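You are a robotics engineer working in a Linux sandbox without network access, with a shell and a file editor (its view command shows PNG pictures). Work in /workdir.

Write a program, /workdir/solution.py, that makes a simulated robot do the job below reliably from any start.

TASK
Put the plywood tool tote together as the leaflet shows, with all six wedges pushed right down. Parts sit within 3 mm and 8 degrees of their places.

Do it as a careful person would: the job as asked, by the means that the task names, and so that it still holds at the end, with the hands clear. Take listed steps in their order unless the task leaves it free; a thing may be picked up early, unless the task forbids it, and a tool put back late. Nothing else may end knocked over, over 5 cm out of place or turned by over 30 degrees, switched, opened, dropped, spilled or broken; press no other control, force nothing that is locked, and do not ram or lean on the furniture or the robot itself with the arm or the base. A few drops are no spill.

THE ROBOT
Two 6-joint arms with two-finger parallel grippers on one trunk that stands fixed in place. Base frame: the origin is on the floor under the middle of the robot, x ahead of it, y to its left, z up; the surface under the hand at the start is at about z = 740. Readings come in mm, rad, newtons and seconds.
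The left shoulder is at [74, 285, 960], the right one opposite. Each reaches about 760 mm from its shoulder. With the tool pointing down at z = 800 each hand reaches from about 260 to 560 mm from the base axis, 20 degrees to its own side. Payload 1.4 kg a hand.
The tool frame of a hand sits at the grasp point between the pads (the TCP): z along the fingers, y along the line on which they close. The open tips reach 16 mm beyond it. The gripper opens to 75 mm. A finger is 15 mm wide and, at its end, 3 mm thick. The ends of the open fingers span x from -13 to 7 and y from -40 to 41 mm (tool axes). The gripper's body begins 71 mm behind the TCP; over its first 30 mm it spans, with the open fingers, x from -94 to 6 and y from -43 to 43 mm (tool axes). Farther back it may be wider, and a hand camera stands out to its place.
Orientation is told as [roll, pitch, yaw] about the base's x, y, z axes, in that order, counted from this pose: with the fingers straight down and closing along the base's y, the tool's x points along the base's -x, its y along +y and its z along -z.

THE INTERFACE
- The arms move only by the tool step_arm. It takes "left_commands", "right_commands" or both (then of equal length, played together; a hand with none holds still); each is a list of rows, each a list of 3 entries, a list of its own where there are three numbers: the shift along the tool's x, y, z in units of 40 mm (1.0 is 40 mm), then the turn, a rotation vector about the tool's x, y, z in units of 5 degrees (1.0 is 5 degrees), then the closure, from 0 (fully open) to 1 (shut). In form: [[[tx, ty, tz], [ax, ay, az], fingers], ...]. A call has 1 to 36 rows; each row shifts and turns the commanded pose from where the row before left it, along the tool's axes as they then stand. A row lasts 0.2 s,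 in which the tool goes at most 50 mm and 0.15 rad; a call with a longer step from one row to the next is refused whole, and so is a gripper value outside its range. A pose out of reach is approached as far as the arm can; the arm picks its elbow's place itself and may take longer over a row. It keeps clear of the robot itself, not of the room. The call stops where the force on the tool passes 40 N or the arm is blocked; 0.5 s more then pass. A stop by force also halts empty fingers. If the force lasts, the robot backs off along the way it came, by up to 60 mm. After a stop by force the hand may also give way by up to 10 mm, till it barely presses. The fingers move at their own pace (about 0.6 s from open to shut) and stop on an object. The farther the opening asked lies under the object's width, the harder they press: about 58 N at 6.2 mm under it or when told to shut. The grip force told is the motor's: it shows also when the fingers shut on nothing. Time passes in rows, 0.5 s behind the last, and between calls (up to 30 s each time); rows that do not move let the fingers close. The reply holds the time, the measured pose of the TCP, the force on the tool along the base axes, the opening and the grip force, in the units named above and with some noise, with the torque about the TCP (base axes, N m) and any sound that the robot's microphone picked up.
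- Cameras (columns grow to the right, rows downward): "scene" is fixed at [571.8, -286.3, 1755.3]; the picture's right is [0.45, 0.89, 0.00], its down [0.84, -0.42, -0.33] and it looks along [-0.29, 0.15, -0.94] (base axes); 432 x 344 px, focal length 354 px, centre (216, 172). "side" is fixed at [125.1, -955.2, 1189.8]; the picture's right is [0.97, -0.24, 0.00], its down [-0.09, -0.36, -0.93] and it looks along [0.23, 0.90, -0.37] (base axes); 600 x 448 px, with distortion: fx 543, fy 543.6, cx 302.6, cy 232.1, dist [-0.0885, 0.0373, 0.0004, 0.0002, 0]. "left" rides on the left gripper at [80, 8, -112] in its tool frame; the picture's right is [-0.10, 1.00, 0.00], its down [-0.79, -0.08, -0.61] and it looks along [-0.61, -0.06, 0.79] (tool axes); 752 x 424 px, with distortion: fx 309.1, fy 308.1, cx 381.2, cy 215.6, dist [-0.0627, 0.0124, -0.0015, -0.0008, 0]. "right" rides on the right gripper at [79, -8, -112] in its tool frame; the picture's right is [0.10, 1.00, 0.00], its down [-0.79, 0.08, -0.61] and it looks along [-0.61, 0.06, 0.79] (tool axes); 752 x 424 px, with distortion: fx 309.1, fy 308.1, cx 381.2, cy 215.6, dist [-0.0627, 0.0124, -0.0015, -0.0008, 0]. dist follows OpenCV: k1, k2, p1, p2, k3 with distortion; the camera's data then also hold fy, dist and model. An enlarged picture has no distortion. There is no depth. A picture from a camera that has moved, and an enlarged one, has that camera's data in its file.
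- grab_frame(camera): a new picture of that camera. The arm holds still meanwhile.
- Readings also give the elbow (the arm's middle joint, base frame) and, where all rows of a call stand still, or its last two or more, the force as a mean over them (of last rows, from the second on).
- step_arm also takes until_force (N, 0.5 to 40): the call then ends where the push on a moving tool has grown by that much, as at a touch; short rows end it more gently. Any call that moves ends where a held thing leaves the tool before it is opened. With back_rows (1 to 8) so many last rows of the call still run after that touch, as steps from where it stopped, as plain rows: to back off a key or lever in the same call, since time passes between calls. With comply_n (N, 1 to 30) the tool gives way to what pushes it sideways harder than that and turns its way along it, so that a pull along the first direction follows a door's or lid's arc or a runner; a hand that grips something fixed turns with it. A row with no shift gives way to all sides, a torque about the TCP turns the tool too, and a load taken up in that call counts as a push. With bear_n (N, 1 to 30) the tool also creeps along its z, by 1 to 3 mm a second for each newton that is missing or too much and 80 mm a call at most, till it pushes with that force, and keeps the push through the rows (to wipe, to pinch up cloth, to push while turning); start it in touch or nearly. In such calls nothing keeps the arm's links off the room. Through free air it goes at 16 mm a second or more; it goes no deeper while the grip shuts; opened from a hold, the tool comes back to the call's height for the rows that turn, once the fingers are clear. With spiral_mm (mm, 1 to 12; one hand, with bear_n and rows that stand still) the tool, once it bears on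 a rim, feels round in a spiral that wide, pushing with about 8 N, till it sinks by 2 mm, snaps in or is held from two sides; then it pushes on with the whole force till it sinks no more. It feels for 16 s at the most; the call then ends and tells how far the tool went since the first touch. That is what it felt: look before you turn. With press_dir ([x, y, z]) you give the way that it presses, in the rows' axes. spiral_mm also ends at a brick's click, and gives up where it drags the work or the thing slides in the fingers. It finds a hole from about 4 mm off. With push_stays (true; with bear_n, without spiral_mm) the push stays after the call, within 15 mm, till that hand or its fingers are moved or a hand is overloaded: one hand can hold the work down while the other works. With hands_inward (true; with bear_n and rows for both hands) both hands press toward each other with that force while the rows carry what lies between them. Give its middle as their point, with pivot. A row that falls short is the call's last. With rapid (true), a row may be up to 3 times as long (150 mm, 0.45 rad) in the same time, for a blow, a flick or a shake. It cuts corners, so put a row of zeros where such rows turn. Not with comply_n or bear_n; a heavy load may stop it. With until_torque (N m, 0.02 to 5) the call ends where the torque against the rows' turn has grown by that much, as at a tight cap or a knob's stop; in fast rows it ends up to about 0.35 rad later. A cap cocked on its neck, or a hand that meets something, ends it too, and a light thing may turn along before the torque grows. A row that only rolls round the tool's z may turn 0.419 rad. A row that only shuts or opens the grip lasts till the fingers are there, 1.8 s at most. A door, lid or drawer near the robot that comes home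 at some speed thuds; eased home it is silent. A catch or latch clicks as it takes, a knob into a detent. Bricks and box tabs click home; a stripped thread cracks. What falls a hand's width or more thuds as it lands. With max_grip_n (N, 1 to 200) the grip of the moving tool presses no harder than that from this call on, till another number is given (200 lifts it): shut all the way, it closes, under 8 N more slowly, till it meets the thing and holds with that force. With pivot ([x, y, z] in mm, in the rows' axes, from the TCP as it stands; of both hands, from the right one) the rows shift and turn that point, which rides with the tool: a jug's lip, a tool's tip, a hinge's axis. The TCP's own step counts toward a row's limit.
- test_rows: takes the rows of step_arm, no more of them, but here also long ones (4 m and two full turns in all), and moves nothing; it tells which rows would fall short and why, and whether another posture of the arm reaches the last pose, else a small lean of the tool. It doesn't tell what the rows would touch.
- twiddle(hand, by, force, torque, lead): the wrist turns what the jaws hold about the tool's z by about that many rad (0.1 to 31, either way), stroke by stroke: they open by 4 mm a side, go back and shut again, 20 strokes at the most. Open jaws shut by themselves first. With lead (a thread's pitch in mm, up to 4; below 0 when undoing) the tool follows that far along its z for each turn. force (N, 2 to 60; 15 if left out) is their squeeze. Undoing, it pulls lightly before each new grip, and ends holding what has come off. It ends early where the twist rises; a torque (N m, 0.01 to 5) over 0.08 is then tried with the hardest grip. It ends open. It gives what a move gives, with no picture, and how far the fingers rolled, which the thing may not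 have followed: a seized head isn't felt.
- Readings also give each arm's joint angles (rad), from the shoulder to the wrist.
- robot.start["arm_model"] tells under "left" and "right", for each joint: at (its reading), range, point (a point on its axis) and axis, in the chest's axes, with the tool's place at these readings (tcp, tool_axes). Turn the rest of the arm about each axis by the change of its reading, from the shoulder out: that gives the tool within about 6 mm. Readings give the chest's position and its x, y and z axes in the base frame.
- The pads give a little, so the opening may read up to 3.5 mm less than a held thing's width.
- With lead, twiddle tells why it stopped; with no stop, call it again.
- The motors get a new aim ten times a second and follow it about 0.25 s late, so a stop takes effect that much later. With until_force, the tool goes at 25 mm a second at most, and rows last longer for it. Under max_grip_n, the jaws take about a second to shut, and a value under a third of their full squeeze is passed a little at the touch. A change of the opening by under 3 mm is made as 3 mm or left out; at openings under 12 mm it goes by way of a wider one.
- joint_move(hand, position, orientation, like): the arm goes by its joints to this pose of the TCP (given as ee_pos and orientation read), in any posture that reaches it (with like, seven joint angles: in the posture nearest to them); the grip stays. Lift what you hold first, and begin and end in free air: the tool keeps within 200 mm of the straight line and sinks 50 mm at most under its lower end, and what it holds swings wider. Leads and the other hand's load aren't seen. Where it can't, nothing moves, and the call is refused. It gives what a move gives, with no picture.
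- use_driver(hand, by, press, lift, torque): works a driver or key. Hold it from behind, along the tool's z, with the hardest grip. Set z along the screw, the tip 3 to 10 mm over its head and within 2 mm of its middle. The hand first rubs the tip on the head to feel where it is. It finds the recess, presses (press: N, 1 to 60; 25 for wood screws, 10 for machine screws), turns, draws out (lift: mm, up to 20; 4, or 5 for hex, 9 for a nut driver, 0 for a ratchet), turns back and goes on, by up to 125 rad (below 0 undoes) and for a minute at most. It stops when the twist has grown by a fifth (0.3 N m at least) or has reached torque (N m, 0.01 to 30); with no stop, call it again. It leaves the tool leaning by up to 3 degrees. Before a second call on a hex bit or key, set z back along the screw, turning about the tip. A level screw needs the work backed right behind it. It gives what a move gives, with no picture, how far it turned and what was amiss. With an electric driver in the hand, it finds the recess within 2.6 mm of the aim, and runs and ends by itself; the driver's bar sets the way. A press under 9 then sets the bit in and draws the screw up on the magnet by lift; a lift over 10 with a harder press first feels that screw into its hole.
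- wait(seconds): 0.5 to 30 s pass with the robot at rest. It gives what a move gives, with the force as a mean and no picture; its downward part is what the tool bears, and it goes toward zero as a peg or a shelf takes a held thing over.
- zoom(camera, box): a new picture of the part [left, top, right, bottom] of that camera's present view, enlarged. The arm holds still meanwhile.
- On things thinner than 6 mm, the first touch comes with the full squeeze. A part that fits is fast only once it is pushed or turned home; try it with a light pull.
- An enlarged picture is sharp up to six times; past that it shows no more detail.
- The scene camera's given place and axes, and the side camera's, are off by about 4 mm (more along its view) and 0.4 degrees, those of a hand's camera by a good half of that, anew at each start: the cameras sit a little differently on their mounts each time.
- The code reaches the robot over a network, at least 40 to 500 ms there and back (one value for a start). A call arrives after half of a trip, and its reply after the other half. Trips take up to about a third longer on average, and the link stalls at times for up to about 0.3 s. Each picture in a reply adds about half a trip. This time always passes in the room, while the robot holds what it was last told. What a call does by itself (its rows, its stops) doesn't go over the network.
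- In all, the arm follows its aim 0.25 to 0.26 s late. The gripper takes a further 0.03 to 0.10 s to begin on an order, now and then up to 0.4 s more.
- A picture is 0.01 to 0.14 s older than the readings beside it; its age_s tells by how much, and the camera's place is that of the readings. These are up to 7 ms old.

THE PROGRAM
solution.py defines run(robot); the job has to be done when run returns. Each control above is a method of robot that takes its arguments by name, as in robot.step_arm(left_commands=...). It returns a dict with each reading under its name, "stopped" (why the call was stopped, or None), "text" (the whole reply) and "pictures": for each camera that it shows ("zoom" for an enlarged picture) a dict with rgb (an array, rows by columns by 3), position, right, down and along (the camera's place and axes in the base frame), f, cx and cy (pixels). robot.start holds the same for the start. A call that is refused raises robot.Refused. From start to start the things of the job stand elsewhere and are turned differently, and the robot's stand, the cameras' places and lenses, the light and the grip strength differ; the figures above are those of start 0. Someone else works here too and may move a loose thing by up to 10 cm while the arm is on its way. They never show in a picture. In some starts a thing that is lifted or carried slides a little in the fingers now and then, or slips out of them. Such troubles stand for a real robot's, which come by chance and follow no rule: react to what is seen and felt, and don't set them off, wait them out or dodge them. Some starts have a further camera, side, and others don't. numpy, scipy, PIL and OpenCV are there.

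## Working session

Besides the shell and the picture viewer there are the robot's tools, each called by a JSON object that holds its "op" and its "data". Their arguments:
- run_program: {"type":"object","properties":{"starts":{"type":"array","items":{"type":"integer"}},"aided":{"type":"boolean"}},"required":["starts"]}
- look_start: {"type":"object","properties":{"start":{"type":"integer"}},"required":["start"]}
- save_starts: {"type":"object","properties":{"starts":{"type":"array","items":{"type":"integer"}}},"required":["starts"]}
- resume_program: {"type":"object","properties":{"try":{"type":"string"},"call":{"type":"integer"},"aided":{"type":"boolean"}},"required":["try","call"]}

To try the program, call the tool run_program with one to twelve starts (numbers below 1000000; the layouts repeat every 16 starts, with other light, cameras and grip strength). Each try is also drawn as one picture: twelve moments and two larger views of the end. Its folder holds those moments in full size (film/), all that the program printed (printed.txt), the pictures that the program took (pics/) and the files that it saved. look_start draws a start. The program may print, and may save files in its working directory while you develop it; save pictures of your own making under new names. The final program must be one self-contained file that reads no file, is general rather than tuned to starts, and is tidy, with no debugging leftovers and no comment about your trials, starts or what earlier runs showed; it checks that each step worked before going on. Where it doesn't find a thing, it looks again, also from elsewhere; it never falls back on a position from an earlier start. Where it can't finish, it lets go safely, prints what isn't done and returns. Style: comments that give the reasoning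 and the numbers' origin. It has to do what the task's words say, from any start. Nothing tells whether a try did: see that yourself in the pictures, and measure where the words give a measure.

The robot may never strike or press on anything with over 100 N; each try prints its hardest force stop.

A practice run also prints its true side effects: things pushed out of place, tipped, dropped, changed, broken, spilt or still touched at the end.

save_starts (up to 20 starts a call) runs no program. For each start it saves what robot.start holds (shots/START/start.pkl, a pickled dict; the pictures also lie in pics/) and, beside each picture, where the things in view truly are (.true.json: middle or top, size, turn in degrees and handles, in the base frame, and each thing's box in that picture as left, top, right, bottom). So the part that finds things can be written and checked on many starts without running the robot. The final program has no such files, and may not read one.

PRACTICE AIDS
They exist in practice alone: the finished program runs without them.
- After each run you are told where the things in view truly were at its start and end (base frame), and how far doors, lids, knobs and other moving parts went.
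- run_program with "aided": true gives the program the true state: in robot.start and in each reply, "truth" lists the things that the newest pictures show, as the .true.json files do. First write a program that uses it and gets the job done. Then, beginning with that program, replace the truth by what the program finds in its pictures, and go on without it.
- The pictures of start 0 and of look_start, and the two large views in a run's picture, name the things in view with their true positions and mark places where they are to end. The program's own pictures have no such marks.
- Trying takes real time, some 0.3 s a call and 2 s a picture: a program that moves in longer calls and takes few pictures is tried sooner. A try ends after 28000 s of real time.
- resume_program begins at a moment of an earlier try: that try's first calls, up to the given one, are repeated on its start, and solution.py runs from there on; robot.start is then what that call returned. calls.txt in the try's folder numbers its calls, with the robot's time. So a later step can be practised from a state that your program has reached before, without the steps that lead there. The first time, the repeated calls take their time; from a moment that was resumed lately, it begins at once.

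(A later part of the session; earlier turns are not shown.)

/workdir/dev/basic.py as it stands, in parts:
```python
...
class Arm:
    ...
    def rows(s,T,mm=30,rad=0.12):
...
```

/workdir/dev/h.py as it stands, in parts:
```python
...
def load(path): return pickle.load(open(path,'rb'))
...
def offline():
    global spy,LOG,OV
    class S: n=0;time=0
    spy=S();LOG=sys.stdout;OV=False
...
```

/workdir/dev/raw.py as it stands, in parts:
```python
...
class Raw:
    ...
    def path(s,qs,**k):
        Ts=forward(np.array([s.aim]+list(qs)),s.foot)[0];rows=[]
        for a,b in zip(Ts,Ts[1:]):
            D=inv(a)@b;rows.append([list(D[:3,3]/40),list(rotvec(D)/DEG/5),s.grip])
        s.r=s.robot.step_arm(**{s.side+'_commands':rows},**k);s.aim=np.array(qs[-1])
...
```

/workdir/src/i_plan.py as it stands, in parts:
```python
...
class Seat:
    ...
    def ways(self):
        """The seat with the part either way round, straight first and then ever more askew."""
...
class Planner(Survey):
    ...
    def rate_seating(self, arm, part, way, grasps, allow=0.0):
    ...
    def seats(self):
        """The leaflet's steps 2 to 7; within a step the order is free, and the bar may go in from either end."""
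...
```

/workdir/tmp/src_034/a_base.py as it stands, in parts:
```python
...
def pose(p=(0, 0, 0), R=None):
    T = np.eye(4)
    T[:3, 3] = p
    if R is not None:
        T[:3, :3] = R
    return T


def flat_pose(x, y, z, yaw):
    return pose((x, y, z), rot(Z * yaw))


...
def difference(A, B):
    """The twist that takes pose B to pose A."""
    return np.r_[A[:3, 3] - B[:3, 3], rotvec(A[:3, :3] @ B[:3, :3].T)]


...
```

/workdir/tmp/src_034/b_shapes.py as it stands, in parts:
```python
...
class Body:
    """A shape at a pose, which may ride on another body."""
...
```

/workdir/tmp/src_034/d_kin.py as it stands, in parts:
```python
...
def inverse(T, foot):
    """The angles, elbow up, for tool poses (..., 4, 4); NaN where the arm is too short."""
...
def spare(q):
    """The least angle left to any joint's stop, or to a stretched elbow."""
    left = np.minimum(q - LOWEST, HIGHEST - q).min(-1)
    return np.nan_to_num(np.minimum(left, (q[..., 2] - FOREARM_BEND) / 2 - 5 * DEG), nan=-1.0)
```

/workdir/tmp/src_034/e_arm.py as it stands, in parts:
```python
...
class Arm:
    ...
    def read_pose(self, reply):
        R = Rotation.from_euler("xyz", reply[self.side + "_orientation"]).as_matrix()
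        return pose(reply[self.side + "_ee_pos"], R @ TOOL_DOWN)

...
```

```bash
cd /workdir; grep -v " ran " runs/035_start34/log.txt | awk -F'[][ ]+' '($2+0>=323 && $2+0<=425)' | cut -c1-250 | sed -e "s/  */ /g" -e "s/\(0\.[0-9][0-9]\)[0-9]*/\1/g"
```

```text
[ 323 480.5] fit 0323_7 r 0.1s | flo122/90 wed52/100
[ 323 480.5] left at [-0.3] [[0.0, 0.6, 0.0]] [0.1 0.3 0.2] (52, 1.0)
[ 323 480.5] CHECKPOINT 323 cpu 98
[ 323 480.5] ===== wedge [558. 156. 776.] part [366. 98. 768.] left 3.9 left 0.0 ask 0.0 lean 25 w 16.0
[ 328 499.5] fit 0328_8 ll 0.2s rest:[-0.3,1.7,0.0][0.0,0.0,-0.4] end:[-2.0,0.0,0.0][-0.1,0.0,-0.4] wedge:[-2.2,-0.2,0.3][0.3,-0.2,-0.6] wedge:[-1.6,-0.5,0.0][0.0,0.0,-0.4] | flo109/94 wed36/100
[ 330 502.1] fit 0330_9 l 0.0s | wed18/100
[ 333 507.1] fit 0333_0 l 0.0s | wed29/100
[ 333 507.1] take miss 0.27 [-0.22 0.38 -0.1 -0.09 0. -0.34]
[ 334 508.3] gap 15.0
[ 336 510.3] fit 0336_1 l 0.1s floor:[0.2,1.3,0.0][0.0,0.0,0.1] | flo35/89 blo20/55 wed20/100
[ 336 510.3] in hand [-0.9 -0. -0.2 0. 0.3 -0.1] (20, 1.0)
[ 336 510.3] CHECKPOINT 336 cpu 109
[ 339 518.3] fit 0339_2 ll 0.3s floor:[1.2,-0.5,0.0][0.0,0.0,0.2] block:[0.9,0.5,0.0][0.0,0.0,0.2] rest:[2.8,-0.5,0.0][0.0,0.0,-0.1] holde:[1.1,-1.2,0.0][0.0,0.0,-0.4] left:[-1.6,0.3,0.5][0.1,0.0,-0.0] end:[1.1,-0.1,0.0][0.0,0.0,0.4] wedge:[-1.7,-
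[ 339 518.3] in hand [-0.8 -0.1 -0.3 -0. 0.2 -0.2] (40, 0.97)
[ 340 520.6] way wedge left 0.0 ask 0.0
[ 342 525.5] fit 0342_3 r 0.2s block:[0.2,-1.3,0.0][0.0,0.0,0.1] rest:[-2.0,0.3,0.0][0.0,0.0,-0.1] holde:[-1.0,-1.2,0.0][0.0,0.0,0.0] holde:[0.6,-0.9,0.0][0.0,0.0,-0.0] right:[0.1,1.0,0.6][0.2,-0.0,-0.0] end:[-0.9,-0.4,0.0][0.3,-0.0,0.2] end:[1.5,
[ 342 525.5] doubt with other 0.45
[ 345 525.5] fit 0345_4 llr 0.3s floor:[0.6,-1.1,0.0][0.0,0.0,-0.3] rest:[2.3,-0.5,0.0][0.0,0.0,-0.1] holde:[1.2,0.9,0.0][0.0,0.0,0.1] end:[1.4,-0.1,0.0][-0.2,0.0,-0.1] wedge:[-0.1,-0.6,0.8][0.7,-0.4,-0.1] | flo246/87 wed49/98
[ 345 525.5] in hand [-1.1 -0. 0.4 -0.2 0.6 -0.2] (49, 0.97)
[ 345 525.5] at [44.6] [[-9.1, 0.9, 0.0]] [-0.9 -0.9 0.5] bias [ 0. -0. -0. -0. 0. 0.]
[ 350 534.1] fit 0350_5 lr 0.1s floor:[-1.1,0.3,0.0][0.0,0.0,-0.2] rest:[-1.3,0.5,0.0][0.0,0.0,-0.1] end:[-1.0,-0.0,0.0][-0.0,0.0,-0.5] | flo159/86 wed27/93
[ 350 534.1] in hand [-1.3 -0.1 0.5 -0.1 0.3 -0.1] (27, 0.92)
[ 350 534.1] at [21.6] [[0.1, -3.7, 0.0]] [0.8 0.5 0.5] bias [ 0. 0.1 -0.6 0.4 0.1 0.2]
[ 354 539.0] fit 0354_6 lr 0.1s | flo164/85 wed27/96
[ 354 539.0] in hand [-1.3 -0.1 0.4 0. 0.3 -0.1] (27, 0.96)
[ 354 539.0] at [25.7] [[0.3, -1.7, 0.0]] [ 0.1 -0.2 -0.1] bias [ 0. -0. -0.6 0.3 0. 0.3]
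[ 357 541.7] fit 0357_7 lr 0.1s | flo166/86 wed27/96
[ 357 541.7] in hand [-1.4 -0.1 0.6 -0.1 0. -0.1] (27, 0.96)
[ 357 541.7] at [26.3] [[1.0, -0.0, 0.0]] [-0.4 -0. -0. ] bias [ 0. -0. -0.6 0.3 0. 0.3]
[ 360 544.6] fit 0360_8 lr 0.1s | flo160/88 wed25/96
[ 360 544.6] in hand [-1.2 -0.1 0.3 -0. 0.3 -0.1] (25, 0.96)
[ 360 544.6] at [16.4] [[0.7, 1.3, 0.0]] [-0.6 -0.4 -0.2] bias [ 0. -0. -0.6 0.3 0. 0.3]
[ 363 547.5] fit 0363_9 lr 0.2s floor:[-0.9,1.3,0.0][0.0,0.0,0.6] end:[-1.7,1.7,0.0][0.4,-0.1,0.8] wedge:[-0.4,-0.1,1.1][-0.1,-0.1,-0.1] | flo127/85 wed32/97
[ 363 547.5] in hand [-1.5 -0. 0.8 -0.2 0.2 -0.1] (32, 0.96)
[ 363 547.5] at [-0.1] [[-0.0, -0.3, 0.0]] [ 0.4 -0.9 -1. ] bias [ 0. -0. -0.6 0.3 0. 0.3]
[ 365 550.0] TROUBLE the left hand can't reach [560. 181. 830.]
[ 365 550.0] CHECKPOINT 365 cpu 113
[ 369 563.1] fit 0369_0 s 0.2s holde:[0.4,0.9,0.0][0.0,0.0,-0.1] | flo214/87
[ 370 563.1] fit 0370_1 s 0.1s | flo111/85 blo169/100
[ 371 563.1] fit 0371_2 s 0.1s | flo32/100 res108/98
[ 372 563.1] fit 0372_3 s 0.1s | flo94/72 hol288/93
[ 373 563.1] fit 0373_4 s 0.1s bar:[0.4,-1.1,0.0][0.0,0.0,-0.4] | flo27/85 hol271/93
[ 373 563.1] CHECKPOINT 373 cpu 114
[ 373 563.1] ===== wedge [557. 158. 776.] part [367. 52. 768.] left 5.1 left 8.2 ask 2.1 lean 45 w 16.0
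[ 376 584.0] fit 0376_5 ll 0.3s floor:[-0.8,-1.1,0.0][0.0,0.0,-0.1] block:[-0.5,-1.1,0.0][0.0,0.0,0.1] holde:[-0.1,-1.6,0.0][0.0,0.0,0.2] end:[-0.2,-1.2,0.0][-0.2,0.0,-0.3] wedge:[-1.1,-1.0,-0.0][0.0,0.0,-0.1] wedge:[-1.0,-1.1,0.0][0.0,0.0,-0.1] w
[ 378 586.7] fit 0378_6 l 0.2s floor:[0.1,-1.8,0.0][0.0,0.0,0.3] end:[0.5,-1.6,0.0][0.2,-0.0,0.4] wedge:[0.7,-2.0,0.0][0.0,0.0,0.3] wedge:[0.8,-1.6,0.0][0.0,0.0,0.3] | flo59/83 wed41/98
[ 380 589.5] fit 0380_7 l 0.2s | flo61/90 wed42/95
[ 380 589.5] take miss 0.59 [-0.21 -0.88 -0.75 0.01 0.34 0.03]
[ 381 590.9] gap 15.0
[ 383 592.9] fit 0383_8 l 0.2s floor:[-0.1,2.3,0.0][0.0,0.0,-0.4] block:[-1.4,-0.3,0.0][0.0,0.0,0.1] end:[-1.4,2.3,0.0][0.1,-0.0,-0.4] wedge:[-1.0,2.6,0.0][0.0,0.0,-0.4] wedge:[-1.0,2.1,0.0][0.0,0.0,-0.4] | flo73/84 wed40/95
[ 383 592.9] in hand [-0.3 -0. -0.4 0.1 -0.3 -0.2] (40, 0.95)
[ 383 592.9] CHECKPOINT 383 cpu 128
[ 386 597.0] fit 0386_9 ll 0.5s floor:[1.4,-0.2,0.0][0.0,0.0,-0.0] block:[0.4,1.2,0.0][0.0,0.0,-0.6] end:[1.2,-0.5,0.0][-0.1,0.0,-0.1] wedge:[1.4,-0.2,0.0][0.0,0.0,-0.0] wedge:[1.4,-0.2,0.0][0.0,0.0,-0.0] | flo151/65 wed80/100
[ 386 597.0] in hand [-0.3 0. -0.5 0.3 -0.1 -0.4] (80, 1.0)
[ 387 599.4] way wedge left 11.2 ask 2.7
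[ 389 606.7] fit 0389_0 r 0.1s rest:[-1.2,-0.7,0.0][0.0,0.0,0.4] holde:[-0.2,-1.0,0.0][0.0,0.0,0.2] | flo88/92
[ 389 606.7] doubt with other 0.78
[ 392 606.7] fit 0392_1 llr 0.7s block:[0.9,0.4,0.0][0.0,0.0,0.8] | flo198/87 wed68/28 wed83/88
[ 392 606.7] in hand [-0.5 0.1 -0.7 0.3 0.9 -0.4] (83, 0.87)
[ 392 606.7] at [42.7] [[-7.1, 3.7, -0.4]] [-1. 0.5 -0.4] bias [ 0. -0. -0. 0. 0. 0.]
[ 397 615.2] fit 0397_2 lr 0.5s floor:[0.0,-2.1,0.0][0.0,0.0,-0.0] rest:[0.0,1.0,0.0][0.0,0.0,0.0] holde:[0.6,0.9,0.0][0.0,0.0,-0.1] left:[0.5,-0.7,-0.6][-0.1,-0.1,-0.0] end:[-0.4,-2.9,0.0][0.1,-0.0,-0.3] end:[0.3,-2.1,0.0][0.0,-0.0,0.0] wedge:[0.
[ 397 615.2] in hand [-0.7 -0. -0.6 0.1 1.2 -0.2] (40, 0.92)
[ 397 615.2] at [25.] [[-6.3, -0.4, 0.1]] [ 0.2 -0.4 0.2] bias [-0.5 0.5 -1. 0.9 -1.4 0.2]
[ 402 622.7] fit 0402_3 lr 0.5s floor:[-0.2,-4.0,0.0][0.0,0.0,-0.4] end:[0.4,-4.1,0.0][-0.1,0.0,-0.4] end:[-1.1,-3.9,0.0][0.0,-0.0,-0.5] wedge:[-1.1,-3.6,0.0][0.0,0.0,-0.4] wedge:[-1.2,-4.1,0.0][0.0,0.0,-0.4] | flo96/90 end212/45 wed40/88
[ 402 622.7] in hand [-0.7 0. -0.6 0.1 1.5 -0.2] (40, 0.87)
[ 402 622.7] at [25.3] [[-5.7, -1.2, 0.2]] [ 0. -0.1 0.7] bias [-0.8 0.3 -0.7 0.8 -1.5 0.2]
[ 407 630.3] fit 0407_4 lr 0.5s floor:[-0.2,-4.2,0.0][0.0,0.0,-0.6] end:[1.0,-4.3,0.0][0.1,-0.0,-0.5] end:[-1.3,-4.1,0.0][0.0,-0.0,-0.6] wedge:[-1.2,-3.8,0.0][0.0,0.0,-0.6] wedge:[-1.3,-4.4,0.0][0.0,0.0,-0.6] | flo95/91 end206/49 wed40/90
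[ 407 630.3] in hand [-0.9 0. -0.6 0.1 1.6 -0.2] (40, 0.9)
[ 407 630.3] at [25.2] [[-5.8, -0.9, 0.1]] [-0.2 -0.2 0.7] bias [-0.8 0.4 -0.6 0.6 -1.5 0.3]
[ 410 633.6] fit 0410_5 lr 0.4s floor:[0.1,-4.7,0.0][0.0,0.0,-0.9] end:[1.5,-4.9,0.0][-0.1,0.0,-0.9] end:[-1.6,-4.5,0.0][-0.0,0.0,-0.9] wedge:[-1.6,-4.0,0.0][0.0,0.0,-0.9] wedge:[-1.8,-4.9,0.0][0.0,0.0,-0.9] | flo96/91 end193/48 wed22/50 wed36/100
[ 410 633.6] in hand [-1. -0. -0.4 0.1 1.7 -0.2] (36, 1.0)
[ 410 633.6] at [20.4] [[-6.4, 0.7, -0.0]] [-0.4 0.1 1.4] bias [-0.8 0.4 -0.6 0.6 -1.5 0.3]
[ 412 641.3] stirred 2.5 [-1.6 -6. -0. ]
[ 414 641.3] fit 0414_6 lr 0.5s floor:[-0.5,-0.9,0.0][0.0,0.0,-0.9] end:[0.5,-1.3,0.0][-0.4,0.1,-0.9] end:[-2.2,-0.7,0.0][-0.0,0.0,-0.9] wedge:[-2.3,-0.2,0.0][0.0,0.0,-0.9] wedge:[-2.4,-1.1,0.0][0.0,0.0,-0.9] | flo92/64 end193/44 hol12/42 wed20/50
[ 414 641.3] in hand [-1.1 -0. -0.4 0.1 2. -0.1] (40, 0.95)
[ 414 641.3] at [20.6] [[-1.6, 0.5, -0.1]] [-0.7 -1.2 1. ] bias [-0.8 0.4 -0.6 0.6 -1.5 0.3]
[ 416 648.9] stirred 3.5 [-2.3 -6. -0.1]
[ 418 648.9] fit 0418_7 lr 0.5s floor:[-0.4,-4.6,0.0][0.0,0.0,-0.0] end:[0.1,-3.6,0.0][0.0,-0.0,-0.2] end:[-0.5,-4.5,0.0][-0.0,-0.0,0.0] wedge:[-0.5,-4.6,0.0][0.0,0.0,-0.0] wedge:[-0.5,-4.6,0.0][0.0,0.0,-0.0] | flo103/60 end192/48 hol11/27 wed40/9
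[ 418 648.9] in hand [-1.2 -0.1 -0.2 0.1 2. -0.1] (40, 0.92)
[ 418 648.9] at [20.8] [[-4.9, 0.5, -0.0]] [-0.7 -1.3 0.3] bias [-0.8 0.4 -0.6 0.6 -1.5 0.3]
[ 420 656.4] stirred 5 [-3.6 -6. -0.1]
[ 422 656.4] fit 0422_8 lr 0.5s floor:[-1.4,-3.0,0.0][0.0,0.0,-0.7] end:[-0.9,-4.3,0.0][0.0,0.0,-0.7] end:[-2.7,-2.8,0.0][0.0,-0.0,-0.7] wedge:[-2.7,-2.5,0.0][0.0,0.0,-0.7] wedge:[-2.8,-3.1,0.0][0.0,0.0,-0.7] | flo93/63 end193/46 hol11/55 wed20/50
[ 422 656.4] in hand [-1.3 -0.1 -0.2 0.1 2.3 -0.1] (40, 0.92)
[ 422 656.4] at [21.] [[-1.7, -0.2, 0.0]] [-1.2 -0.8 0.6] bias [-0.8 0.4 -0.6 0.6 -1.5 0.3]
```

```bash
cd /workdir; C=330 ./sl 035_start40 | cut -c1-330;  C=330 ./sl 035_start42 | cut -c1-330
```

```text
[ 19 23.8] ===== table [537. 352. 746.] part [426. 55. 746.] left 1.9 left 0 ask 0.0 lean 25 w 16.0 [24.7][-0.5] left[-0.5] (58, 1.0)
[ 43 62.5] DOUBTED [('wedge', array([ 388., -182., 768.]))] 
[ 55 78.7] ===== block [393. 3. 768.] part [534. 355. 746.] left 4.8 left 10.4 ask 2.5 lean 60 w 16.0 [41.6][23.9][27.4][26.2][15.8][11.1] left[-0.1] (37, 0.94)
[ 92 137.4] ===== rest [ 507. -643. 748.] part [ 645. -166. 767.] right 3.2 left 4 ask 0.5 lean 10 w 20.0 [22.7 21.1][6. 5.3] left[ 0.7 -0.1] (195, 0.94)
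[ 113 173.5] ===== end [545. -85. 740.] part [554. 271. 749.] left 2.2 left 0 ask 0.0 lean 50 w 9.0  d0.21 [55. 55.9][45.4 45.4][7.7 4.7][ 0.2 -0.1] left[-0.1 0.1] (250, 0.88)
[ 151 226.6] ===== end [ 498. -290. 740.] part [ 510. -527. 749.] right 1.7 left 0 ask 0.0 lean 40 w 9.0  d0.27 [52.7 52.6][46.4 46.1][10.6 11.7][0.1 0. ] left[0.4 1. ] (241, 0.82)
[ 188 275.7] ===== wedge [571. -80. 776.] part [394. 2. 768.] left 5.5 left 12.0 ask 2.9 lean 56 w 16.0  d0.31 [43.9][22.4][27.4][13.4][10.] left[0.2] (93, 0.97)
[ 227 354.9] PRESS left 12 lean 45 2.7  left[0.2] (53, 0.98) left[-0.] (53, 0.98)
[ 239 379.6] ===== wedge [ 527. -306. 776.] part [ 388. -182. 768.] right 4.5 left 0.0 ask 0.0 lean 5 w 16.0  d0.39 [43.6][26.8][15.][-0.2] left[-0.4] (65, 0.96)
[ 280 455.3] ===== wedge [ 464. -296. 776.] part [ 387. -228. 768.] right 3.8 left 0.0 ask 0.6 lean 25 w 16.0  d0.42 [42.3][26.6][26.4][15.1][-0.1] left[-0.] (68, 0.98)
[ 322 525.9] ===== wedge [509. -70. 776.] part [391. -44. 768.] left 2.2 left 0.0 ask 0.0 lean 55 w 16.0  d0.28 [48.6][28.6][26.2][28.6][20.9]
[ 359 584.8] stirred 2.5 [-2.3 -0.8 0. ] [6.][-0.4] left[-0.7] (35, 0.97) left[-0.6] (42, 1.0)
[ 372 595.4] ===== holder [555. 272. 749.] part [546. 218. 749.] left 0.9 left 0 ask 0.0 lean 30 w 9.0 [37.6 37.9][18.5 18.4][20.1 19.9][11.4 11.9][0.9 0.9][0.8 0.8] left[4.7 3.3] (98, 0.96)
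[ 404 642.1] ===== holder [475. 230. 749.] part [554. 274. 753.] left 0.8 left 0 ask 0.0 lean 30 w 9.0 [38.2 38.8][22.3 22.4][6.9 6.8][4.6 3.8][3.9 2.7] left[5.1 3.7] (98, 0.95)
[ 430 674.2] ===== side [ 459. -173. 776.] part [472. 232. 753.] right 3.5 left 0 ask 0.0 lean 55 w 56.6 
[ 434 685.0] TROUBLE the side is not where it should be 
[ 442 697.2] ===== side [ 457. -173. 776.] part [471. 230. 753.] left 4.5 left 0 ask 0.0 lean 45 w 56.6 
[ 446 709.9] TROUBLE the side is not where it should be 
[ 454 719.5] ===== side [ 457. -173. 776.] part [472. 230. 753.] left 6.9 left 0 ask 0.0 lean 50 w 56.6 
[ 456 729.3] TROUBLE the side is not where it should be 
[ 463 738.5] ===== side [ 457. -173. 776.] part [472. 230. 753.] left 9.3 left 0 ask 0.0 lean 45 w 56.6 
[ 467 752.0] TROUBLE the side is not where it should be 
[ 475 762.2] ===== side [ 457. -173. 776.] part [472. 230. 753.] left 11.7 left 0 ask 0.0 lean 50 w 56.6 
[ 477 772.8] TROUBLE the side is not where it should be 
[ 484 781.5] ===== side [ 457. -173. 776.] part [473. 231. 753.] left 14.2 left 0 ask 0.0 lean 45 w 56.6 
[ 488 794.3] TROUBLE the side is not where it should be 
[ 496 805.1] ===== side [ 457. -173. 776.] part [472. 231. 753.] left 16.7 left 0 ask 0.0 lean 45 w 56.6 
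[ 500 817.8] TROUBLE the side is not where it should be 
[ 508 827.8] ===== side [ 457. -173. 776.] part [472. 231. 753.] left 19.2 left 0 ask 0.0 lean 45 w 56.6 
[ 512 841.6] TROUBLE the side is not where it should be 
[ 521 853.6] ===== side [ 457. -173. 776.] part [ 509. -474. 749.] right 1.1 left 0 ask 0.0 lean 30 w 9.0 
[ 536 885.1] TROUBLE the left hand hasn't got to its aim  d0.36 [71. 71.1][59.4 58.8][46.2 48.9][35.2 34.3][28.3 28. ]
[ 572 944.0] stirred 2.5 [-0.1 1.7 0. ] [26. 27.9]
[ 576 951.4] stirred 3.5 [0.4 3. 0. ] [20.7 28. ]
[ 580 959.1] stirred 5 [1. 4.4 0. ] [17.3 21.8][0.9 0.7][0.6 0.1] left[0.5 0.8] (257, 0.89)
[ 593 970.3] ===== holder [ 435. -526. 749.] part [471. 232. 753.] right 7.1 left 0 ask 0.0 lean 55 w 56.6 
[ 596 979.9] TROUBLE the side is not where it should be 


[ 20 29.5] ===== block [373. 142. 768.] part [407. 176. 761.] left 0.8 left 0.0 ask 0.0 lean 20 w 12.0 [42.1][26.3][25.2][25.4][12.2][-0.] left[-0.2] (41, 1.0)
[ 52 81.8] ===== block [370. -43. 768.] part [404. -52. 761.] right 1.0 left 0.0 ask 0.0 lean 20 w 12.0 [41.6][27.7][26.7][14.][0.3] left[0.4] (40, 1.0)
[ 84 135.5] ===== block [370. 95. 768.] part [330. 77. 748.] right 5.8 left 10.4 ask 2.5 lean 40 w 12.0 [45.][29.3][26.6][15.4][8.] left[2.1] (44, 1.0)
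[ 114 184.5] ===== rest [ 531. -441. 748.] part [656. 42. 767.] right 4.0 left 4 ask 0.5 lean 20 w 20.0 [20.5 22.1][ 1.1 -1.4] left[-0.9 -4. ] (214, 0.93)
[ 140 233.4] ===== end [553. 72. 740.] part [501. 398. 749.] left 1.8 left 0 ask 0.0 lean 40 w 9.0  d0.20 [51.5 52. ]
[ 161 272.8] TROUBLE the hand has met something  d0.23 [53. 53.5]
[ 186 317.3] TROUBLE the hand has met something [36.2 36.6][21.3 21.4][20.9 20.7][18. 19.1]
[ 216 369.1] stirred 2.5 [-3.4 0. 0. ] [18. 19.1]
[ 219 376.6] stirred 3.5 [-3.6 0. 0. ] [17.9 18.7]
[ 222 384.1] stirred 5 [-1.3 -0. 0. ] [17.9 17.8][21.9 22.1][11.5 11.9][2. 1.5][1.9 1.5] left[ 0.7 -0.1] (120, 0.79)
[ 236 403.9] ===== end [551. 73. 740.] part [502. 400. 749.] left 4.2 left 0 ask 0.0 lean 20 w 9.0  d0.20 [53.3 53.7]
[ 257 446.4] TROUBLE the hand has met something  d0.20 [55.4 55.8]
[ 282 492.8] TROUBLE the hand has met something 
[ 291 509.3] TROUBLE the left hand hasn't got to its aim [37.1 38. ][20. 20.2][9.5 9.4][0.8 0.6][0.8 0.6] left[1.6 1.1] (89, 0.88)
[ 319 554.0] ===== end [551. 72. 740.] part [500. 398. 750.] left 5.5 left 0 ask 0.0 lean 50 w 9.0  d0.22 [53.7 53.9]
[ 339 593.3] TROUBLE the hand has met something  d0.22 [52.6 52.7][43. 43.][42.7 42.8][43.1 43.1][38.7 39.5]
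[ 385 680.0] stirred 2.5 [-6. 1.4 -6. ] [38.7 39.3]
[ 389 688.9] stirred 3.5 [-6. 2.5 -6. ] [38.6 38.6]
[ 393 698.1] stirred 5 [-6. 3.6 -6. ] [38.6 38.7][40.3 39.7][43.5 43.4][43.6 43.9][38.7 39.5]
[ 417 742.0] stirred 2.5 [-6. 1.3 -5.1] [38.5 38.7]
[ 421 750.9] stirred 3.5 [-6. 2.4 -6. ] [38.5 38.6]
[ 425 759.8] stirred 5 [-6. 3.4 -6. ] [38.5 38.6][46.6 47. ][47. 47.5][7.1 6.3][-0.8 -0.4] left[0.3 0.3] (291, 0.87)
[ 450 795.3] ===== end [ 506. -132. 740.] part [ 568. -354. 749.] right 1.7 left 0 ask 0.0 lean 40 w 9.0  d0.25 [50. 50.4][42.9 43. ][7.4 8.6][-0. 0.] left[0.2 0.3] (194, 0.85)
[ 489 859.6] ===== wedge [583. 76. 776.] part [370. 96. 770.] left 6.0 left 9.0 ask 2.3 lean 51 w 16.0  d0.42 [40.1][22.][29.7][20.3]
[ 522 946.9] stirred 2.5 [-3.1 -0.2 -0.5] [6.6][5.5] left[0.] (55, 1.0)
[ 532 957.0] PRESS left 12 lean 41 3.4  left[-0.1] (53, 1.0) left[-0.4] (47, 0.97)
[ 544 983.4] ===== wedge [ 535. -145. 776.] part [373. -87. 768.] right 4.8 left 0.0 ask 0.0 lean 25 w 16.0  d0.42 [43.2][25.5][25.5][21.5]
[ 576 1055.2] stirred 2.5 [-3.7 -0.5 0.2] [10.9][0.3] left[0.2] (79, 0.96)
[ 586 1064.4] ===== wedge [ 466. -146. 776.] part [371. 4. 768.] right 4.6 left 8.2 ask 2.1 lean 45 w 16.0 
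[ 607 1123.4] TROUBLE the left hand hasn't got to its aim  d0.44 [41.4][25.7][21.1]
[ 638 1177.0] stirred 2.5 [ 1.1 -2.1 0. ] [11.3][5.4] left[0.1] (38, 0.97)
[ 648 1186.0] PRESS right 12 lean 28 1.6  left[-0.1] (53, 1.0) left[-0.2] (53, 1.0)
[ 659 1209.4] ===== wedge [513. 80. 776.] part [372. 141. 768.] left 3.2 left 0.0 ask 0.0 lean 40 w 16.0  d0.53 [45.4][28.9][26.][27.][17.4][0.3] left[0.1] (50, 0.96)
[ 704 1280.6] ===== side [573. -38. 776.] part [ 563. -301. 749.] right 2.5 left 0 ask 0.0 lean 40 w 9.0 
[ 717 1306.6] TROUBLE the right hand hasn't got to its aim 
[ 731 1334.9] TROUBLE the right hand hasn't got to its aim [40.5 39.6][19.7 19.8][19.9 20. ][8.7 8.7][0.4 0.4] left[0.2 0.3] (110, 0.96)
[ 760 1382.1] ===== side [575. -37. 776.] part [ 568. -356. 749.] right 2.5 left 0 ask 0.0 lean 40 w 9.0  d0.35 [55.5 59.1][54.4 55.7][39.7 41.5][30.5 31.6][21.7 22.1][0.5 0.2] left[-0.2 0.2] (218, 0.89)
[ 796 1436.4] ===== side [466. -14. 776.] part [511. 343. 749.] left 1.7 left 0 ask 0.0 lean 40 w 9.0 
[ 810 1468.0] TROUBLE the left hand hasn't got to its aim [37.7 38.2][20.5 20.2][10.7 10.7][ 2.2 -0.1][ 1.2 -0.3] left[5.6 3.9] (105, 0.89)
```

```bash
cd /workdir/dev; cat > t52.py <<'E'
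from h import *
import sys
offline()
run=sys.argv[1]
c=load(f'/workdir/runs/{run}/calls.pkl')
for n0 in map(int,sys.argv[2:]):
    f=max((f for f in glob.glob(f'/workdir/runs/{run}/ck_*.pkl') if int(f.split('_')[-1][:-4])<=n0),key=lambda f:int(f.split('_')[-1][:-4]))
    job=load(f)
    for n,name,a,r in c:
        if n0-2<=n<=n0 and name in('step_arm','joint_move'):
            side=a.get('hand') or list(a)[0].split('_')[0];arm=job.arms[side=='right']
            q=inverse(arm.read_pose(r),arm.foot);qo=inverse(arm.other.read_pose(r),arm.other.foot)
            print(n,name,side,len(a.get(side+'_commands',[])),r['time'],r[side+'_ee_pos'],'q',(q/DEG).round(1),'F',r[side+'_wrist_force'],r[side+'_torque'],r['stopped'],'| other',r[arm.other.side+'_ee_pos'])
            if name=='step_arm':
                prev=[x for x in c if x[0]<n and 'left_ee_pos' in x[3]][-1][3]
                T=arm.read_pose(prev);q0=inverse(T,arm.foot);path=[]
                for row in a[side+'_commands']: T=T@pose(np.array(row[0])*40,rot(np.array(row[1])*5*DEG));path.append(inverse(T,arm.foot))
                print('    from',(q0/DEG).round(1),'lag',((path[-1]-q)/DEG).round(1),'min spare',(spare(np.array(path)).min()/DEG).round(1))
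                t=r['text'];print('    ',[l for l in t.splitlines() if not l.startswith(('left_','right_','time','chest'))][:3])
    print()
E
python t52.py 035_start42 291 607 717 731 810 | cut -c1-260; python t52.py 035_start40 536| cut -c1-260;  python t52.py 035_start34 564 | cut -c1-260
```

```text
289 step_arm right 13 504.1 [222.4, -340.5, 1047.6] q [-14.7 -20.3 104.6  85.1   0.6   0.4] F [1.0, -0.3, -0.2] [0.0, -0.05, -0.01] None | other [555.4, 132.2, 875.7]
    from [13.9 51.9 61.3 44.  35.7  1.9] lag [ 2.  -0.1  2.  -1.1 -1.6  2. ] min spare 4.1
     ["right joints allow a turn about the tool's z of: [1.571, -1.571]"]
290 step_arm left 16 508.2 [489.5, 543.1, 1010.1] q [29.6 26.6 69.4 48.1 -0.2 -0.5] F [0.0, 1.3, -1.7] [-0.06, 0.01, -0.02] None | other [221.7, -341.2, 1047.5]
    from [-17.4  53.4  50.6  56.6  -1.6  -9.3] lag [ 0.  -1.9  2.4 -2.1  1.3  0.6] min spare 9.2
     ["left joints allow a turn about the tool's z of: [2.094, -2.094]"]
291 joint_move left 0 509.3 [488.0, 541.2, 1008.4] q [29.5 26.5 69.6 48.5 -0.2 -0.6] F [2.0, 0.9, 0.1] [-0.03, 0.03, -0.01] None | other [221.7, -341.2, 1047.4]

605 step_arm right 7 1117.7 [457.2, -159.6, 839.9] q [ 10.1  23.  117.2  11.1  36.3 -57.4] F [-0.6, 0.5, 0.4] [-0.03, 0.01, 0.04] None | other [224.2, 346.2, 1042.9]
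    from [  8.6  13.1 115.6  21.6  36.5 -59.5] lag [ 0.3  0.3 -0.6  0.8  0.3  0.2] min spare 45.7
     ["right joints allow a turn about the tool's z of: [3.142, -1.047]"]
606 step_arm left 14 1122.4 [373.0, -80.7, 1044.5] q [-39.6  35.8  50.2  69.8 -20.1 -60.9] F [-3.8, 2.9, -1.8] [-0.01, -0.02, 0.01] None | other [456.9, -159.6, 839.3]
    from [ 15.2 -19.6 105.2  84.1   0.5   0.2] lag [-0.1  1.7 -1.4 -0.1 -0.1  0. ] min spare 5.3
     ["left joints allow a turn about the tool's z of: [3.142, -0.873]"]
607 joint_move left 0 1123.4 [373.2, -80.6, 1045.0] q [-39.6  35.8  50.1  69.9 -20.2 -60.9] F [0.6, 0.0, 0.0] [0.03, 0.06, -0.01] None | other [456.9, -159.5, 839.2]

716 step_arm right 13 1305.5 [569.7, -43.3, 919.5] q [ 20.8  58.7  34.7  61.1  31.6 -48.8] F [-3.0, -0.6, -1.3] [-0.02, 0.02, -0.06] None | other [525.0, 131.2, 828.4]
    from [  0.   35.8 105.1  -0.6   3.2  -5.1] lag [ 0.2  0.9 -0.4  0.3  1.  -0.5] min spare 5.3
     ["right joints allow a turn about the tool's z of: [0.175, -1.047]"]
717 joint_move right 0 1306.6 [569.0, -43.8, 919.1] q [ 20.8  58.7  34.7  61.4  31.4 -48.7] F [1.5, 0.4, -0.1] [-0.02, 0.01, 0.01] None | other [525.0, 131.2, 828.4]

730 step_arm right 15 1333.9 [569.0, -44.2, 925.5] q [ 20.9  58.1  34.5  61.7  31.1 -48.6] F [1.2, 0.2, -0.1] [0.0, 0.04, -0.02] None | other [15.6, 461.6, 1044.7]
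    from [-19.4  11.2  82.   59.3   0.2  -0.1] lag [ 0.6  3.  -3.6  1.5  2.  -0.5] min spare 3.6
     ["right joints allow a turn about the tool's z of: [0.175, -1.047]"]
731 joint_move right 0 1334.9 [568.2, -45.1, 925.0] q [ 20.8  58.   34.6  61.9  31.  -48.5] F [0.0, 0.3, -1.1] [-0.05, -0.02, 0.03] None | other [15.6, 461.6, 1044.8]

808 step_arm right 17 1461.3 [226.5, -342.4, 1044.9] q [-14.6 -19.6 104.8  84.1   0.5  -0.4] F [1.7, 0.3, 1.7] [0.02, 0.0, 0.03] None | other [501.0, 348.4, 822.7]
    from [ 17.2  55.2  56.8  47.2  32.9 -52.9] lag [ 1.6  0.2  0.5  0.8 -1.7  2.3] min spare 3.1
     ["right joints allow a turn about the tool's z of: [1.92, -1.92]"]
809 step_arm left 22 1466.9 [465.2, 5.4, 958.9] q [-26.5  46.4  48.6  72.2 -42.9  68.4] F [-3.0, 0.9, -2.2] [0.02, 0.04, -0.01] None | other [225.9, -342.2, 1044.2]
    from [  7.8  25.  119.7  -4.9  -3.   -3.8] lag [-0.3  1.2 -0.8  0.3 -1.3  0.3] min spare 12.0
     ["left joints allow a turn about the tool's z of: [0.698, -0.698]"]
810 joint_move left 0 1468.0 [465.8, 6.1, 959.2] q [-26.4  46.4  48.5  72.3 -42.7  68.3] F [-0.8, 0.5, -1.4] [0.02, 0.0, -0.01] None | other [225.9, -342.2, 1044.2]

534 step_arm right 3 878.0 [463.4, -178.2, 903.1] q [ 10.8  25.7  91.3  49.9  28.8 -69.1] F [1.0, -0.1, -0.6] [-0.03, -0.01, 0.04] None | other [16.7, 465.3, 1043.8]
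    from [ 10.7  25.1  80.3  62.9  28.8 -69. ] lag [-0.1  1.1  0.1 -0.1 -0.1  0.6] min spare 28.4
     ["right joints allow a turn about the tool's z of: [3.316, -0.698]"]
535 step_arm left 24 884.2 [385.5, -48.3, 1043.7] q [-29.5  39.   54.1  74.3 -42.6 -68. ] F [-1.5, 1.0, -0.4] [0.02, -0.04, -0.03] None | other [463.1, -178.1, 902.7]
    from [104.9 -19.5 105.   84.2  -0.3   0.3] lag [-0.5  0.6  0.  -0.1 -0.2  0.1] min spare 4.7
     ["left joints allow a turn about the tool's z of: [0.873, -0.698]"]
536 joint_move left 0 885.1 [385.7, -47.9, 1044.6] q [-29.5  38.9  53.9  74.4 -42.6 -67.9] F [0.2, -0.1, 0.4] [-0.02, 0.03, 0.0] None | other [463.1, -178.1, 902.6]

563 step_arm left 13 888.2 [554.8, 132.9, 912.3] q [ -6.2  47.6  62.2  56.8 -26.1 -85.7] F [-1.1, 0.0, -0.7] [0.01, -0.03, -0.01] None | other [17.1, -462.4, 1046.5]
    from [29.6 25.8 71.6 46.9 -0.8 -0.3] lag [-0.2  2.8 -3.4  1.9 -1.7 -0.4] min spare 17.5
     ["left joints allow a turn about the tool's z of: [3.665, -0.524]"]
564 joint_move left 0 889.0 [555.6, 133.5, 912.6] q [ -6.1  47.8  61.8  57.1 -26.1 -85.7] F [2.1, 0.2, -0.1] [0.01, -0.03, 0.03] None | other [17.1, -462.4, 1046.5]
```

```bash
cd /workdir/dev; cat > t53.py <<'E'
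from h import *
import sys
offline()
for run in sys.argv[1:]:
    c=load(f'/workdir/runs/{run}/calls.pkl')
    job=load(sorted(glob.glob(f'/workdir/runs/{run}/ck_*.pkl'))[0])
    aim={};rows={'left':[],'right':[]}
    st=pickle.load(open(f"/workdir/shots/{int(run.split('start')[1])%16}/start.pkl",'rb'))
    for a in job.arms: aim[a.side]=None
    for i,(n,name,a,r) in enumerate(c):
        if name=='joint_move':
            arm=job.arms[a['hand']=='right'];aim[a['hand']]=pose(a['position'],Rotation.from_euler('xyz',a['orientation']).as_matrix()@TOOL_DOWN)
        if name=='step_arm':
            side=list(a)[0].split('_')[0];arm=job.arms[side=='right']
            T=aim[side] if aim[side] is not None else arm.read_pose(st)
            T0=T
            for row in a[side+'_commands']: T=T@pose(np.array(row[0])*40,rot(np.array(row[1])*5*DEG))
            aim[side]=T if not r['stopped'] else arm.read_pose(r)
            q=inverse(arm.read_pose(r),arm.foot);lag=(inverse(T,arm.foot)-q)/DEG
            nxt=c[i+1][1] if i+1<len(c) else ''
            if norm(difference(T,T0)[:3])>90: rows[side].append((n,*lag,nxt=='joint_move',*(q/DEG)))
    for s in rows:
        R=np.array(rows[s]);print(run,s,len(R),'med',np.median(abs(R[:,1:7]),0).round(1),'90%',np.percentile(abs(R[:,1:7]),90,axis=0).round(1))
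        for x in R[R[:,7]>0]: print('     ',int(x[0]),x[1:7].round(1),'q',x[8:].round())
E
python t53.py 035_start42 035_start40 035_start34 035_start44 034_start22 034_start25 033_start16 033_start24 033_start30 033_start18
```

```text
035_start42 left 40 med [0.4 0.8 0.8 0.7 0.3 0.5] 90% [1.2 1.6 2.4 1.7 0.8 1.2]
      290 [ 1.4 -1.8  1.8 -2.6 -0.2  1.3] q [30. 27. 69. 48. -0. -0.]
      606 [-0.6  1.5 -2.3  0.4 -0.3 -0.5] q [-40.  36.  50.  70. -20. -61.]
      809 [-0.3  1.8 -2.9  1.4 -0.6  0.4] q [-26.  46.  49.  72. -43.  68.]
035_start42 right 47 med [0.2 0.8 0.4 0.5 0.5 0.4] 90% [1.  2.1 2.5 1.6 0.8 1. ]
      716 [ 0.1  2.7 -5.7  3.2  0.7 -0.8] q [ 21.  59.  35.  61.  32. -49.]
      730 [ 0.   2.  -2.4  0.7  1.1 -0.7] q [ 21.  58.  34.  62.  31. -49.]
035_start40 left 43 med [0.3 0.6 0.4 0.4 0.4 0.3] 90% [0.6 1.2 1.4 0.8 0.7 0.5]
      535 [-0.2  1.7 -2.3  0.8 -0.5 -0.4] q [-30.  39.  54.  74. -43. -68.]
035_start40 right 25 med [8.3 nan nan nan 2.3 8.1] 90% [11.2  nan  nan  nan  5.7 11.3]
035_start34 left 51 med [0.5 1.1 1.2 0.9 0.6 0.8] 90% [ 4.   6.6 10.   4.6  1.4  3.4]
      563 [-2.  -4.1  8.3 -4.4 -0.4 -2. ] q [ -6.  48.  62.  57. -26. -86.]
035_start34 right 55 med [33.9  nan  nan  nan  8.1 35.7] 90% [202.    nan   nan   nan  15.7 158.8]
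035_start44 left 29 med [1.3 2.8 3.  4.4 1.1 1.4] 90% [3.8 4.7 6.1 6.5 1.8 3.6]
035_start44 right 31 med [4.1 2.6 5.8 4.4 0.6 3.6] 90% [ 7.4  4.6 10.4  6.8  1.4  7.1]
034_start22 left 30 med [0.2 0.5 0.5 0.6 0.4 0.5] 90% [0.9 1.  0.9 1.  0.8 1.2]
034_start22 right 36 med [11.9  nan  nan  nan  3.2 12.8] 90% [21.9  nan  nan  nan  8.  22.9]
034_start25 left 17 med [1.2 1.5 2.5 2.2 1.  2.7] 90% [ 9.4 11.4 11.7  4.6  3.9 10. ]
      173 [ 6.4 10.9 -8.5 -1.2 -0.6  5.6] q [105. -20. 106.  83.  -0.   0.]
      183 [-1.2  1.  -1.1 -0.8 -4.  -1.2] q [ 4. 29. 80. 63.  4.  2.]
      203 [ 0.4 -0.5  1.3  2.2 -0.3 -0.2] q [105. -20. 103.  83.   0.   0.]
      225 [ 1.2 -0.8  0.7  2.9  1.8  2.7] q [104. -19. 104.  82.  -2.  -3.]
      227 [0.3 2.9 5.9 5.  0.8 1.6] q [104. -21. 137.  37.  -3.  -3.]
034_start25 right 16 med [0.4 2.4 3.2 6.7 0.4 0.4] 90% [0.8 4.1 9.7 8.2 1.1 0.8]
      196 [ 0.6  1.4  8.3 -8.8  0.1  0.8] q [ 27.  40.  64.  50.  16. 102.]
      221 [0.6 0.3 1.  0.5 2.4 0.1] q [ 35. -20. 111.  20.  33. -36.]
033_start16 left 33 med [0.2 0.5 0.6 0.4 0.5 0.4] 90% [1.2 2.1 1.6 1.  0.9 1.5]
      751 [ 2.8  0.7  0.5  0.  -0.2  1.6] q [102. -21. 105.  85.   0.  -2.]
033_start16 right 35 med [14.1 11.5 11.6 12.5  2.5 16.1] 90% [28.6 21.2 28.  19.7  9.1 30.4]
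033_start24 left 18 med [0.6 2.6 1.9 4.2 0.4 0.6] 90% [0.8 4.  6.3 5.6 0.7 0.9]
033_start24 right 17 med [6.9 nan nan nan 1.3 7.6] 90% [11.   nan  nan  nan  5.8 11. ]
033_start30 left 5 med [19.5  3.9 10.9 14.8  3.5 20.6] 90% [21.5 14.9 11.7 15.2  3.8 22.8]
033_start30 right 15 med [3.4 nan nan nan 2.4 7.6] 90% [40.9  nan  nan  nan 13.4 40.3]
      87 [  4.3   7.6   2.  -11.2  12.6  -9.2] q [-55.  51.  64.  72.  38. -91.]
      96 [  4.8   7.9   1.2 -10.6  13.5  -8.6] q [-56.  51.  64.  72.  38. -92.]
      106 [ 3.4  6.6  0.8 -8.3 10.2 -7.3] q [-53.  50.  66.  68.  36. -90.]
      115 [  4.4   7.4   2.1 -11.1  13.1  -8.3] q [-55.  51.  63.  72.  38. -93.]
      124 [ 2.9  6.5  0.9 -9.2  9.5 -7.6] q [-52.  50.  66.  69.  37. -90.]
033_start18 left 24 med [6.7 nan nan nan 2.4 6.7] 90% [13.2  nan  nan  nan  7.  13.2]
033_start18 right 27 med [27.9  nan  nan  nan  9.  28.8] 90% [120.7   nan   nan   nan  18.5 103. ]
      552 [ 201.6   -3.6   -6.1   35.1    2.7 -157.9] q [-105.  -18.  104.   78.    1.   -1.]
      558 [ 56.6  37.4 -21.  -15.4  -0.4  -5.2] q [-65.   6.  91.  68.   1.  -3.]
```

```bash
cd /workdir/dev; cat t10.py; cat > t54.py <<'E'
from h import *
import sys
offline()
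job=load('/workdir/runs/035_start34/ck_19.pkl')
floor=job.floor
def costs(x,y,yaw):
    floor.T=flat_pose(x,y,TABLE,(90+yaw)*DEG);job.bar=Body('bar',BAR,pose((0,0,WINDOW_Z)),floor);job.steps=job.seats();job.things=[floor];out=[]
    for step in job.steps:
        row=[]
        for seat in step:
            g=GRASPS[seat.shape];part=Body('',seat.shape)
            best=[9,9]
            for way in seat.ways():
                if way.left or way.cost>.7: continue
                for k,arm in enumerate(job.arms): best[k]=min(best[k],(job.rate_seating(arm,part,way,g)+g['cost']).min())
            row.append(best)
        if step[0].kind=='bar': job.things.append(job.bar)
        else: job.things+=[Body('',s.shape,s.local,s.on) for s in step]
        out.append(' '.join(f'{min(b):.1f}' if step[0].kind not in('side','bar') else f'{b[0]:.1f}/{b[1]:.1f}' for b in row))
    return ' | '.join(out)
for x,y,yaw in eval(sys.argv[1]): print(x,y,yaw,costs(x,y,yaw),flush=True)
E
(python t54.py "[(x,0,0) for x in (380,420,450,470,490,510,530,550)]+[(490,0,a) for a in (-25,-12,12)]" > ../tmp/a.txt &  python t54.py "[(x,y,a) for x in (450,490) for y in (60,120,180) for a in (-15,0,15)]" > ../tmp/b.txt; wait); cat ../tmp/a.txt ../tmp/b.txt
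```

```text
from h import *
offline()
def desc(seat,c,arm,g,way):
    if way is None: return f"{seat.kind[:2]}:{arm.side[0]}{c:.1f}PASSw{g['width']:.0f}"
    T=way.at()@g['T'];lean=np.sign(T[2,0])*np.arccos(-T[2,2])/DEG
    return f"{way.kind[:2]}{way.at()[:2,3].round() if way.kind in('table','rest') else ''}:{arm.side[0]}{c:.1f}/{lean:.0f}"+(f"w{g['width']:.0f}" if way.kind=='bar' or g['width']>30 else '')+(f"A{way.cost:.1f}" if way.cost else '')
def dry(b,s):
    t0=time.time();out=[]
    while b.open_seats() and len(out)<25:
        try: part,seat,c,arm,g,way=b.next_move()
        except Trouble as t: out.append(str(t)+str([x.local[:3,3] for x in b.open_seats()]));break
        out.append(desc(seat,c,arm,g,way));part.ride_on(seat.on if seat.on.shape else None);part.T=seat.at()
        if seat.kind not in('block','table','rest','holder'): seat.part=part;part.home=seat.local
        if seat.kind=='end' and len(b.open_seats())==1:
            out+=[f'LOOSE{w.T[:3,3].round()}{w.T[:3,:3].round(1).tolist()}' for w in b.spare_parts(WEDGE) if w.parent is None]
    print(s,' '.join(out),round(time.time()-t0),'s',flush=True)
if __name__=='__main__':
  for s in [int(a) for a in sys.argv[1:]]:
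    b=surveyed(s);b.steps=b.seats();dry(b,s)
380 0 0 1.7 1.7 | 1.4 1.4 1.4 1.4 | 1.2/1.2 0.7/0.7 | 0.7 0.7 | 9.0/1.2 1.2/9.0 | 1.3 1.3
420 0 0 1.7 1.7 | 1.4 1.4 1.4 1.4 | 1.3/1.4 0.8/0.8 | 0.8 0.8 | 9.0/1.1 1.1/9.0 | 1.3 1.3
450 0 0 1.6 1.6 | 1.4 1.4 1.4 1.4 | 1.6/1.7 0.8/0.9 | 0.8 0.8 | 9.0/1.2 1.2/9.0 | 1.3 1.3
470 0 0 1.6 1.6 | 1.4 1.4 1.4 1.4 | 1.9/2.0 1.0/1.1 | 0.9 0.9 | 9.0/1.2 1.2/9.0 | 1.3 1.3
490 0 0 1.6 1.6 | 1.4 1.4 1.4 1.5 | 2.4/2.4 1.1/1.2 | 0.9 0.9 | 9.0/1.3 1.1/9.0 | 1.4 1.3
510 0 0 1.6 1.7 | 1.4 1.5 1.4 1.6 | 2.5/2.5 1.2/1.2 | 1.0 1.0 | 9.0/1.3 1.3/9.0 | 1.4 1.4
530 0 0 1.7 1.7 | 1.4 1.7 1.4 1.8 | 2.5/2.6 1.3/1.4 | 1.1 1.2 | 9.0/1.6 1.2/9.0 | 1.5 1.4
550 0 0 1.7 1.7 | 1.4 2.0 1.5 2.2 | 2.6/2.7 1.4/1.6 | 1.2 1.3 | 9.0/9.0 9.0/9.0 | 1.6 1.6
490 0 -25 1.7 1.7 | 3.6 9.0 1.3 1.3 | 2.3/1.5 1.1/1.2 | 0.9 1.0 | 9.0/0.9 9.0/9.0 | 3.3 1.1
490 0 -12 1.6 1.6 | 1.7 2.8 1.3 1.3 | 2.3/1.7 1.1/1.2 | 0.9 1.0 | 9.0/1.5 9.0/9.0 | 2.4 1.3
490 0 12 1.6 1.6 | 1.3 1.3 1.7 2.9 | 1.7/2.4 1.1/1.2 | 0.9 0.9 | 9.0/3.7 1.7/9.0 | 1.3 2.6
450 60 -15 1.6 1.7 | 2.0 2.7 1.3 1.3 | 1.7/1.6 0.7/1.2 | 0.7 0.8 | 9.0/0.9 1.9/9.0 | 1.9 1.1
450 60 0 1.7 1.6 | 1.5 1.5 1.3 1.3 | 1.3/2.2 0.7/1.2 | 0.7 0.8 | 9.0/1.7 0.8/9.0 | 1.4 1.3
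450 60 15 1.7 1.7 | 1.4 1.4 1.4 1.9 | 1.2/2.4 0.8/1.2 | 0.7 0.9 | 9.0/1.7 1.5/9.0 | 1.3 1.6
450 120 -15 1.7 1.6 | 2.5 2.8 1.3 1.3 | 1.3/2.0 0.7/1.4 | 0.7 0.7 | 9.0/0.7 9.0/9.0 | 1.9 1.1
450 120 0 1.7 1.7 | 1.4 1.6 1.3 1.4 | 1.2/3.0 0.7/1.4 | 0.7 0.7 | 9.0/1.0 0.7/9.0 | 1.7 1.2
450 120 15 1.7 1.7 | 1.4 1.4 1.4 2.1 | 1.1/2.7 0.7/1.5 | 0.6 0.8 | 9.0/2.3 1.0/9.0 | 1.3 1.6
450 180 -15 1.7 1.6 | 2.6 3.3 1.3 1.3 | 1.0/9.0 0.8/1.7 | 0.6 0.7 | 9.0/0.8 9.0/9.0 | 1.9 1.1
450 180 0 1.7 1.7 | 1.8 2.4 1.3 1.4 | 0.9/9.0 0.7/1.8 | 0.6 0.7 | 9.0/0.9 1.4/9.0 | 1.7 1.2
450 180 15 1.7 1.7 | 1.5 1.5 1.5 2.5 | 0.9/4.1 0.7/2.3 | 0.6 0.7 | 9.0/2.8 0.9/9.0 | 1.4 1.5
490 60 -15 1.6 1.7 | 2.6 3.9 1.3 1.3 | 2.2/2.2 0.8/1.3 | 0.8 0.9 | 9.0/0.9 9.0/9.0 | 2.6 1.2
490 60 0 1.6 1.7 | 1.5 1.5 1.3 1.5 | 1.9/2.7 0.8/1.3 | 0.8 0.9 | 9.0/1.6 1.0/9.0 | 1.4 1.3
490 60 15 1.6 1.7 | 1.4 1.4 1.7 4.3 | 1.4/2.6 0.9/1.5 | 0.8 1.1 | 9.0/9.0 1.6/9.0 | 1.3 3.0
490 120 -15 1.6 1.7 | 2.7 4.8 1.3 1.3 | 2.1/9.0 0.7/1.6 | 0.8 0.8 | 9.0/0.8 9.0/9.0 | 2.4 1.1
490 120 0 1.6 1.8 | 1.5 1.9 1.3 1.5 | 1.6/3.7 0.7/1.6 | 0.7 0.8 | 9.0/1.2 1.0/9.0 | 1.8 1.3
490 120 15 1.7 1.8 | 1.4 1.4 1.7 9.0 | 1.3/3.0 0.8/2.1 | 0.7 0.9 | 9.0/9.0 1.1/9.0 | 1.3 2.7
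490 180 -15 1.6 1.6 | 3.1 5.1 1.3 1.3 | 2.0/9.0 0.8/2.4 | 0.7 0.7 | 9.0/0.8 9.0/9.0 | 2.2 1.1
490 180 0 1.7 1.7 | 2.1 2.7 1.4 1.6 | 1.5/9.0 0.7/2.7 | 0.7 0.8 | 9.0/1.0 1.9/9.0 | 1.9 1.2
490 180 15 1.7 1.8 | 1.5 1.5 1.9 9.0 | 1.3/9.0 0.7/2.6 | 0.7 0.8 | 9.0/9.0 1.0/9.0 | 1.4 2.2
```

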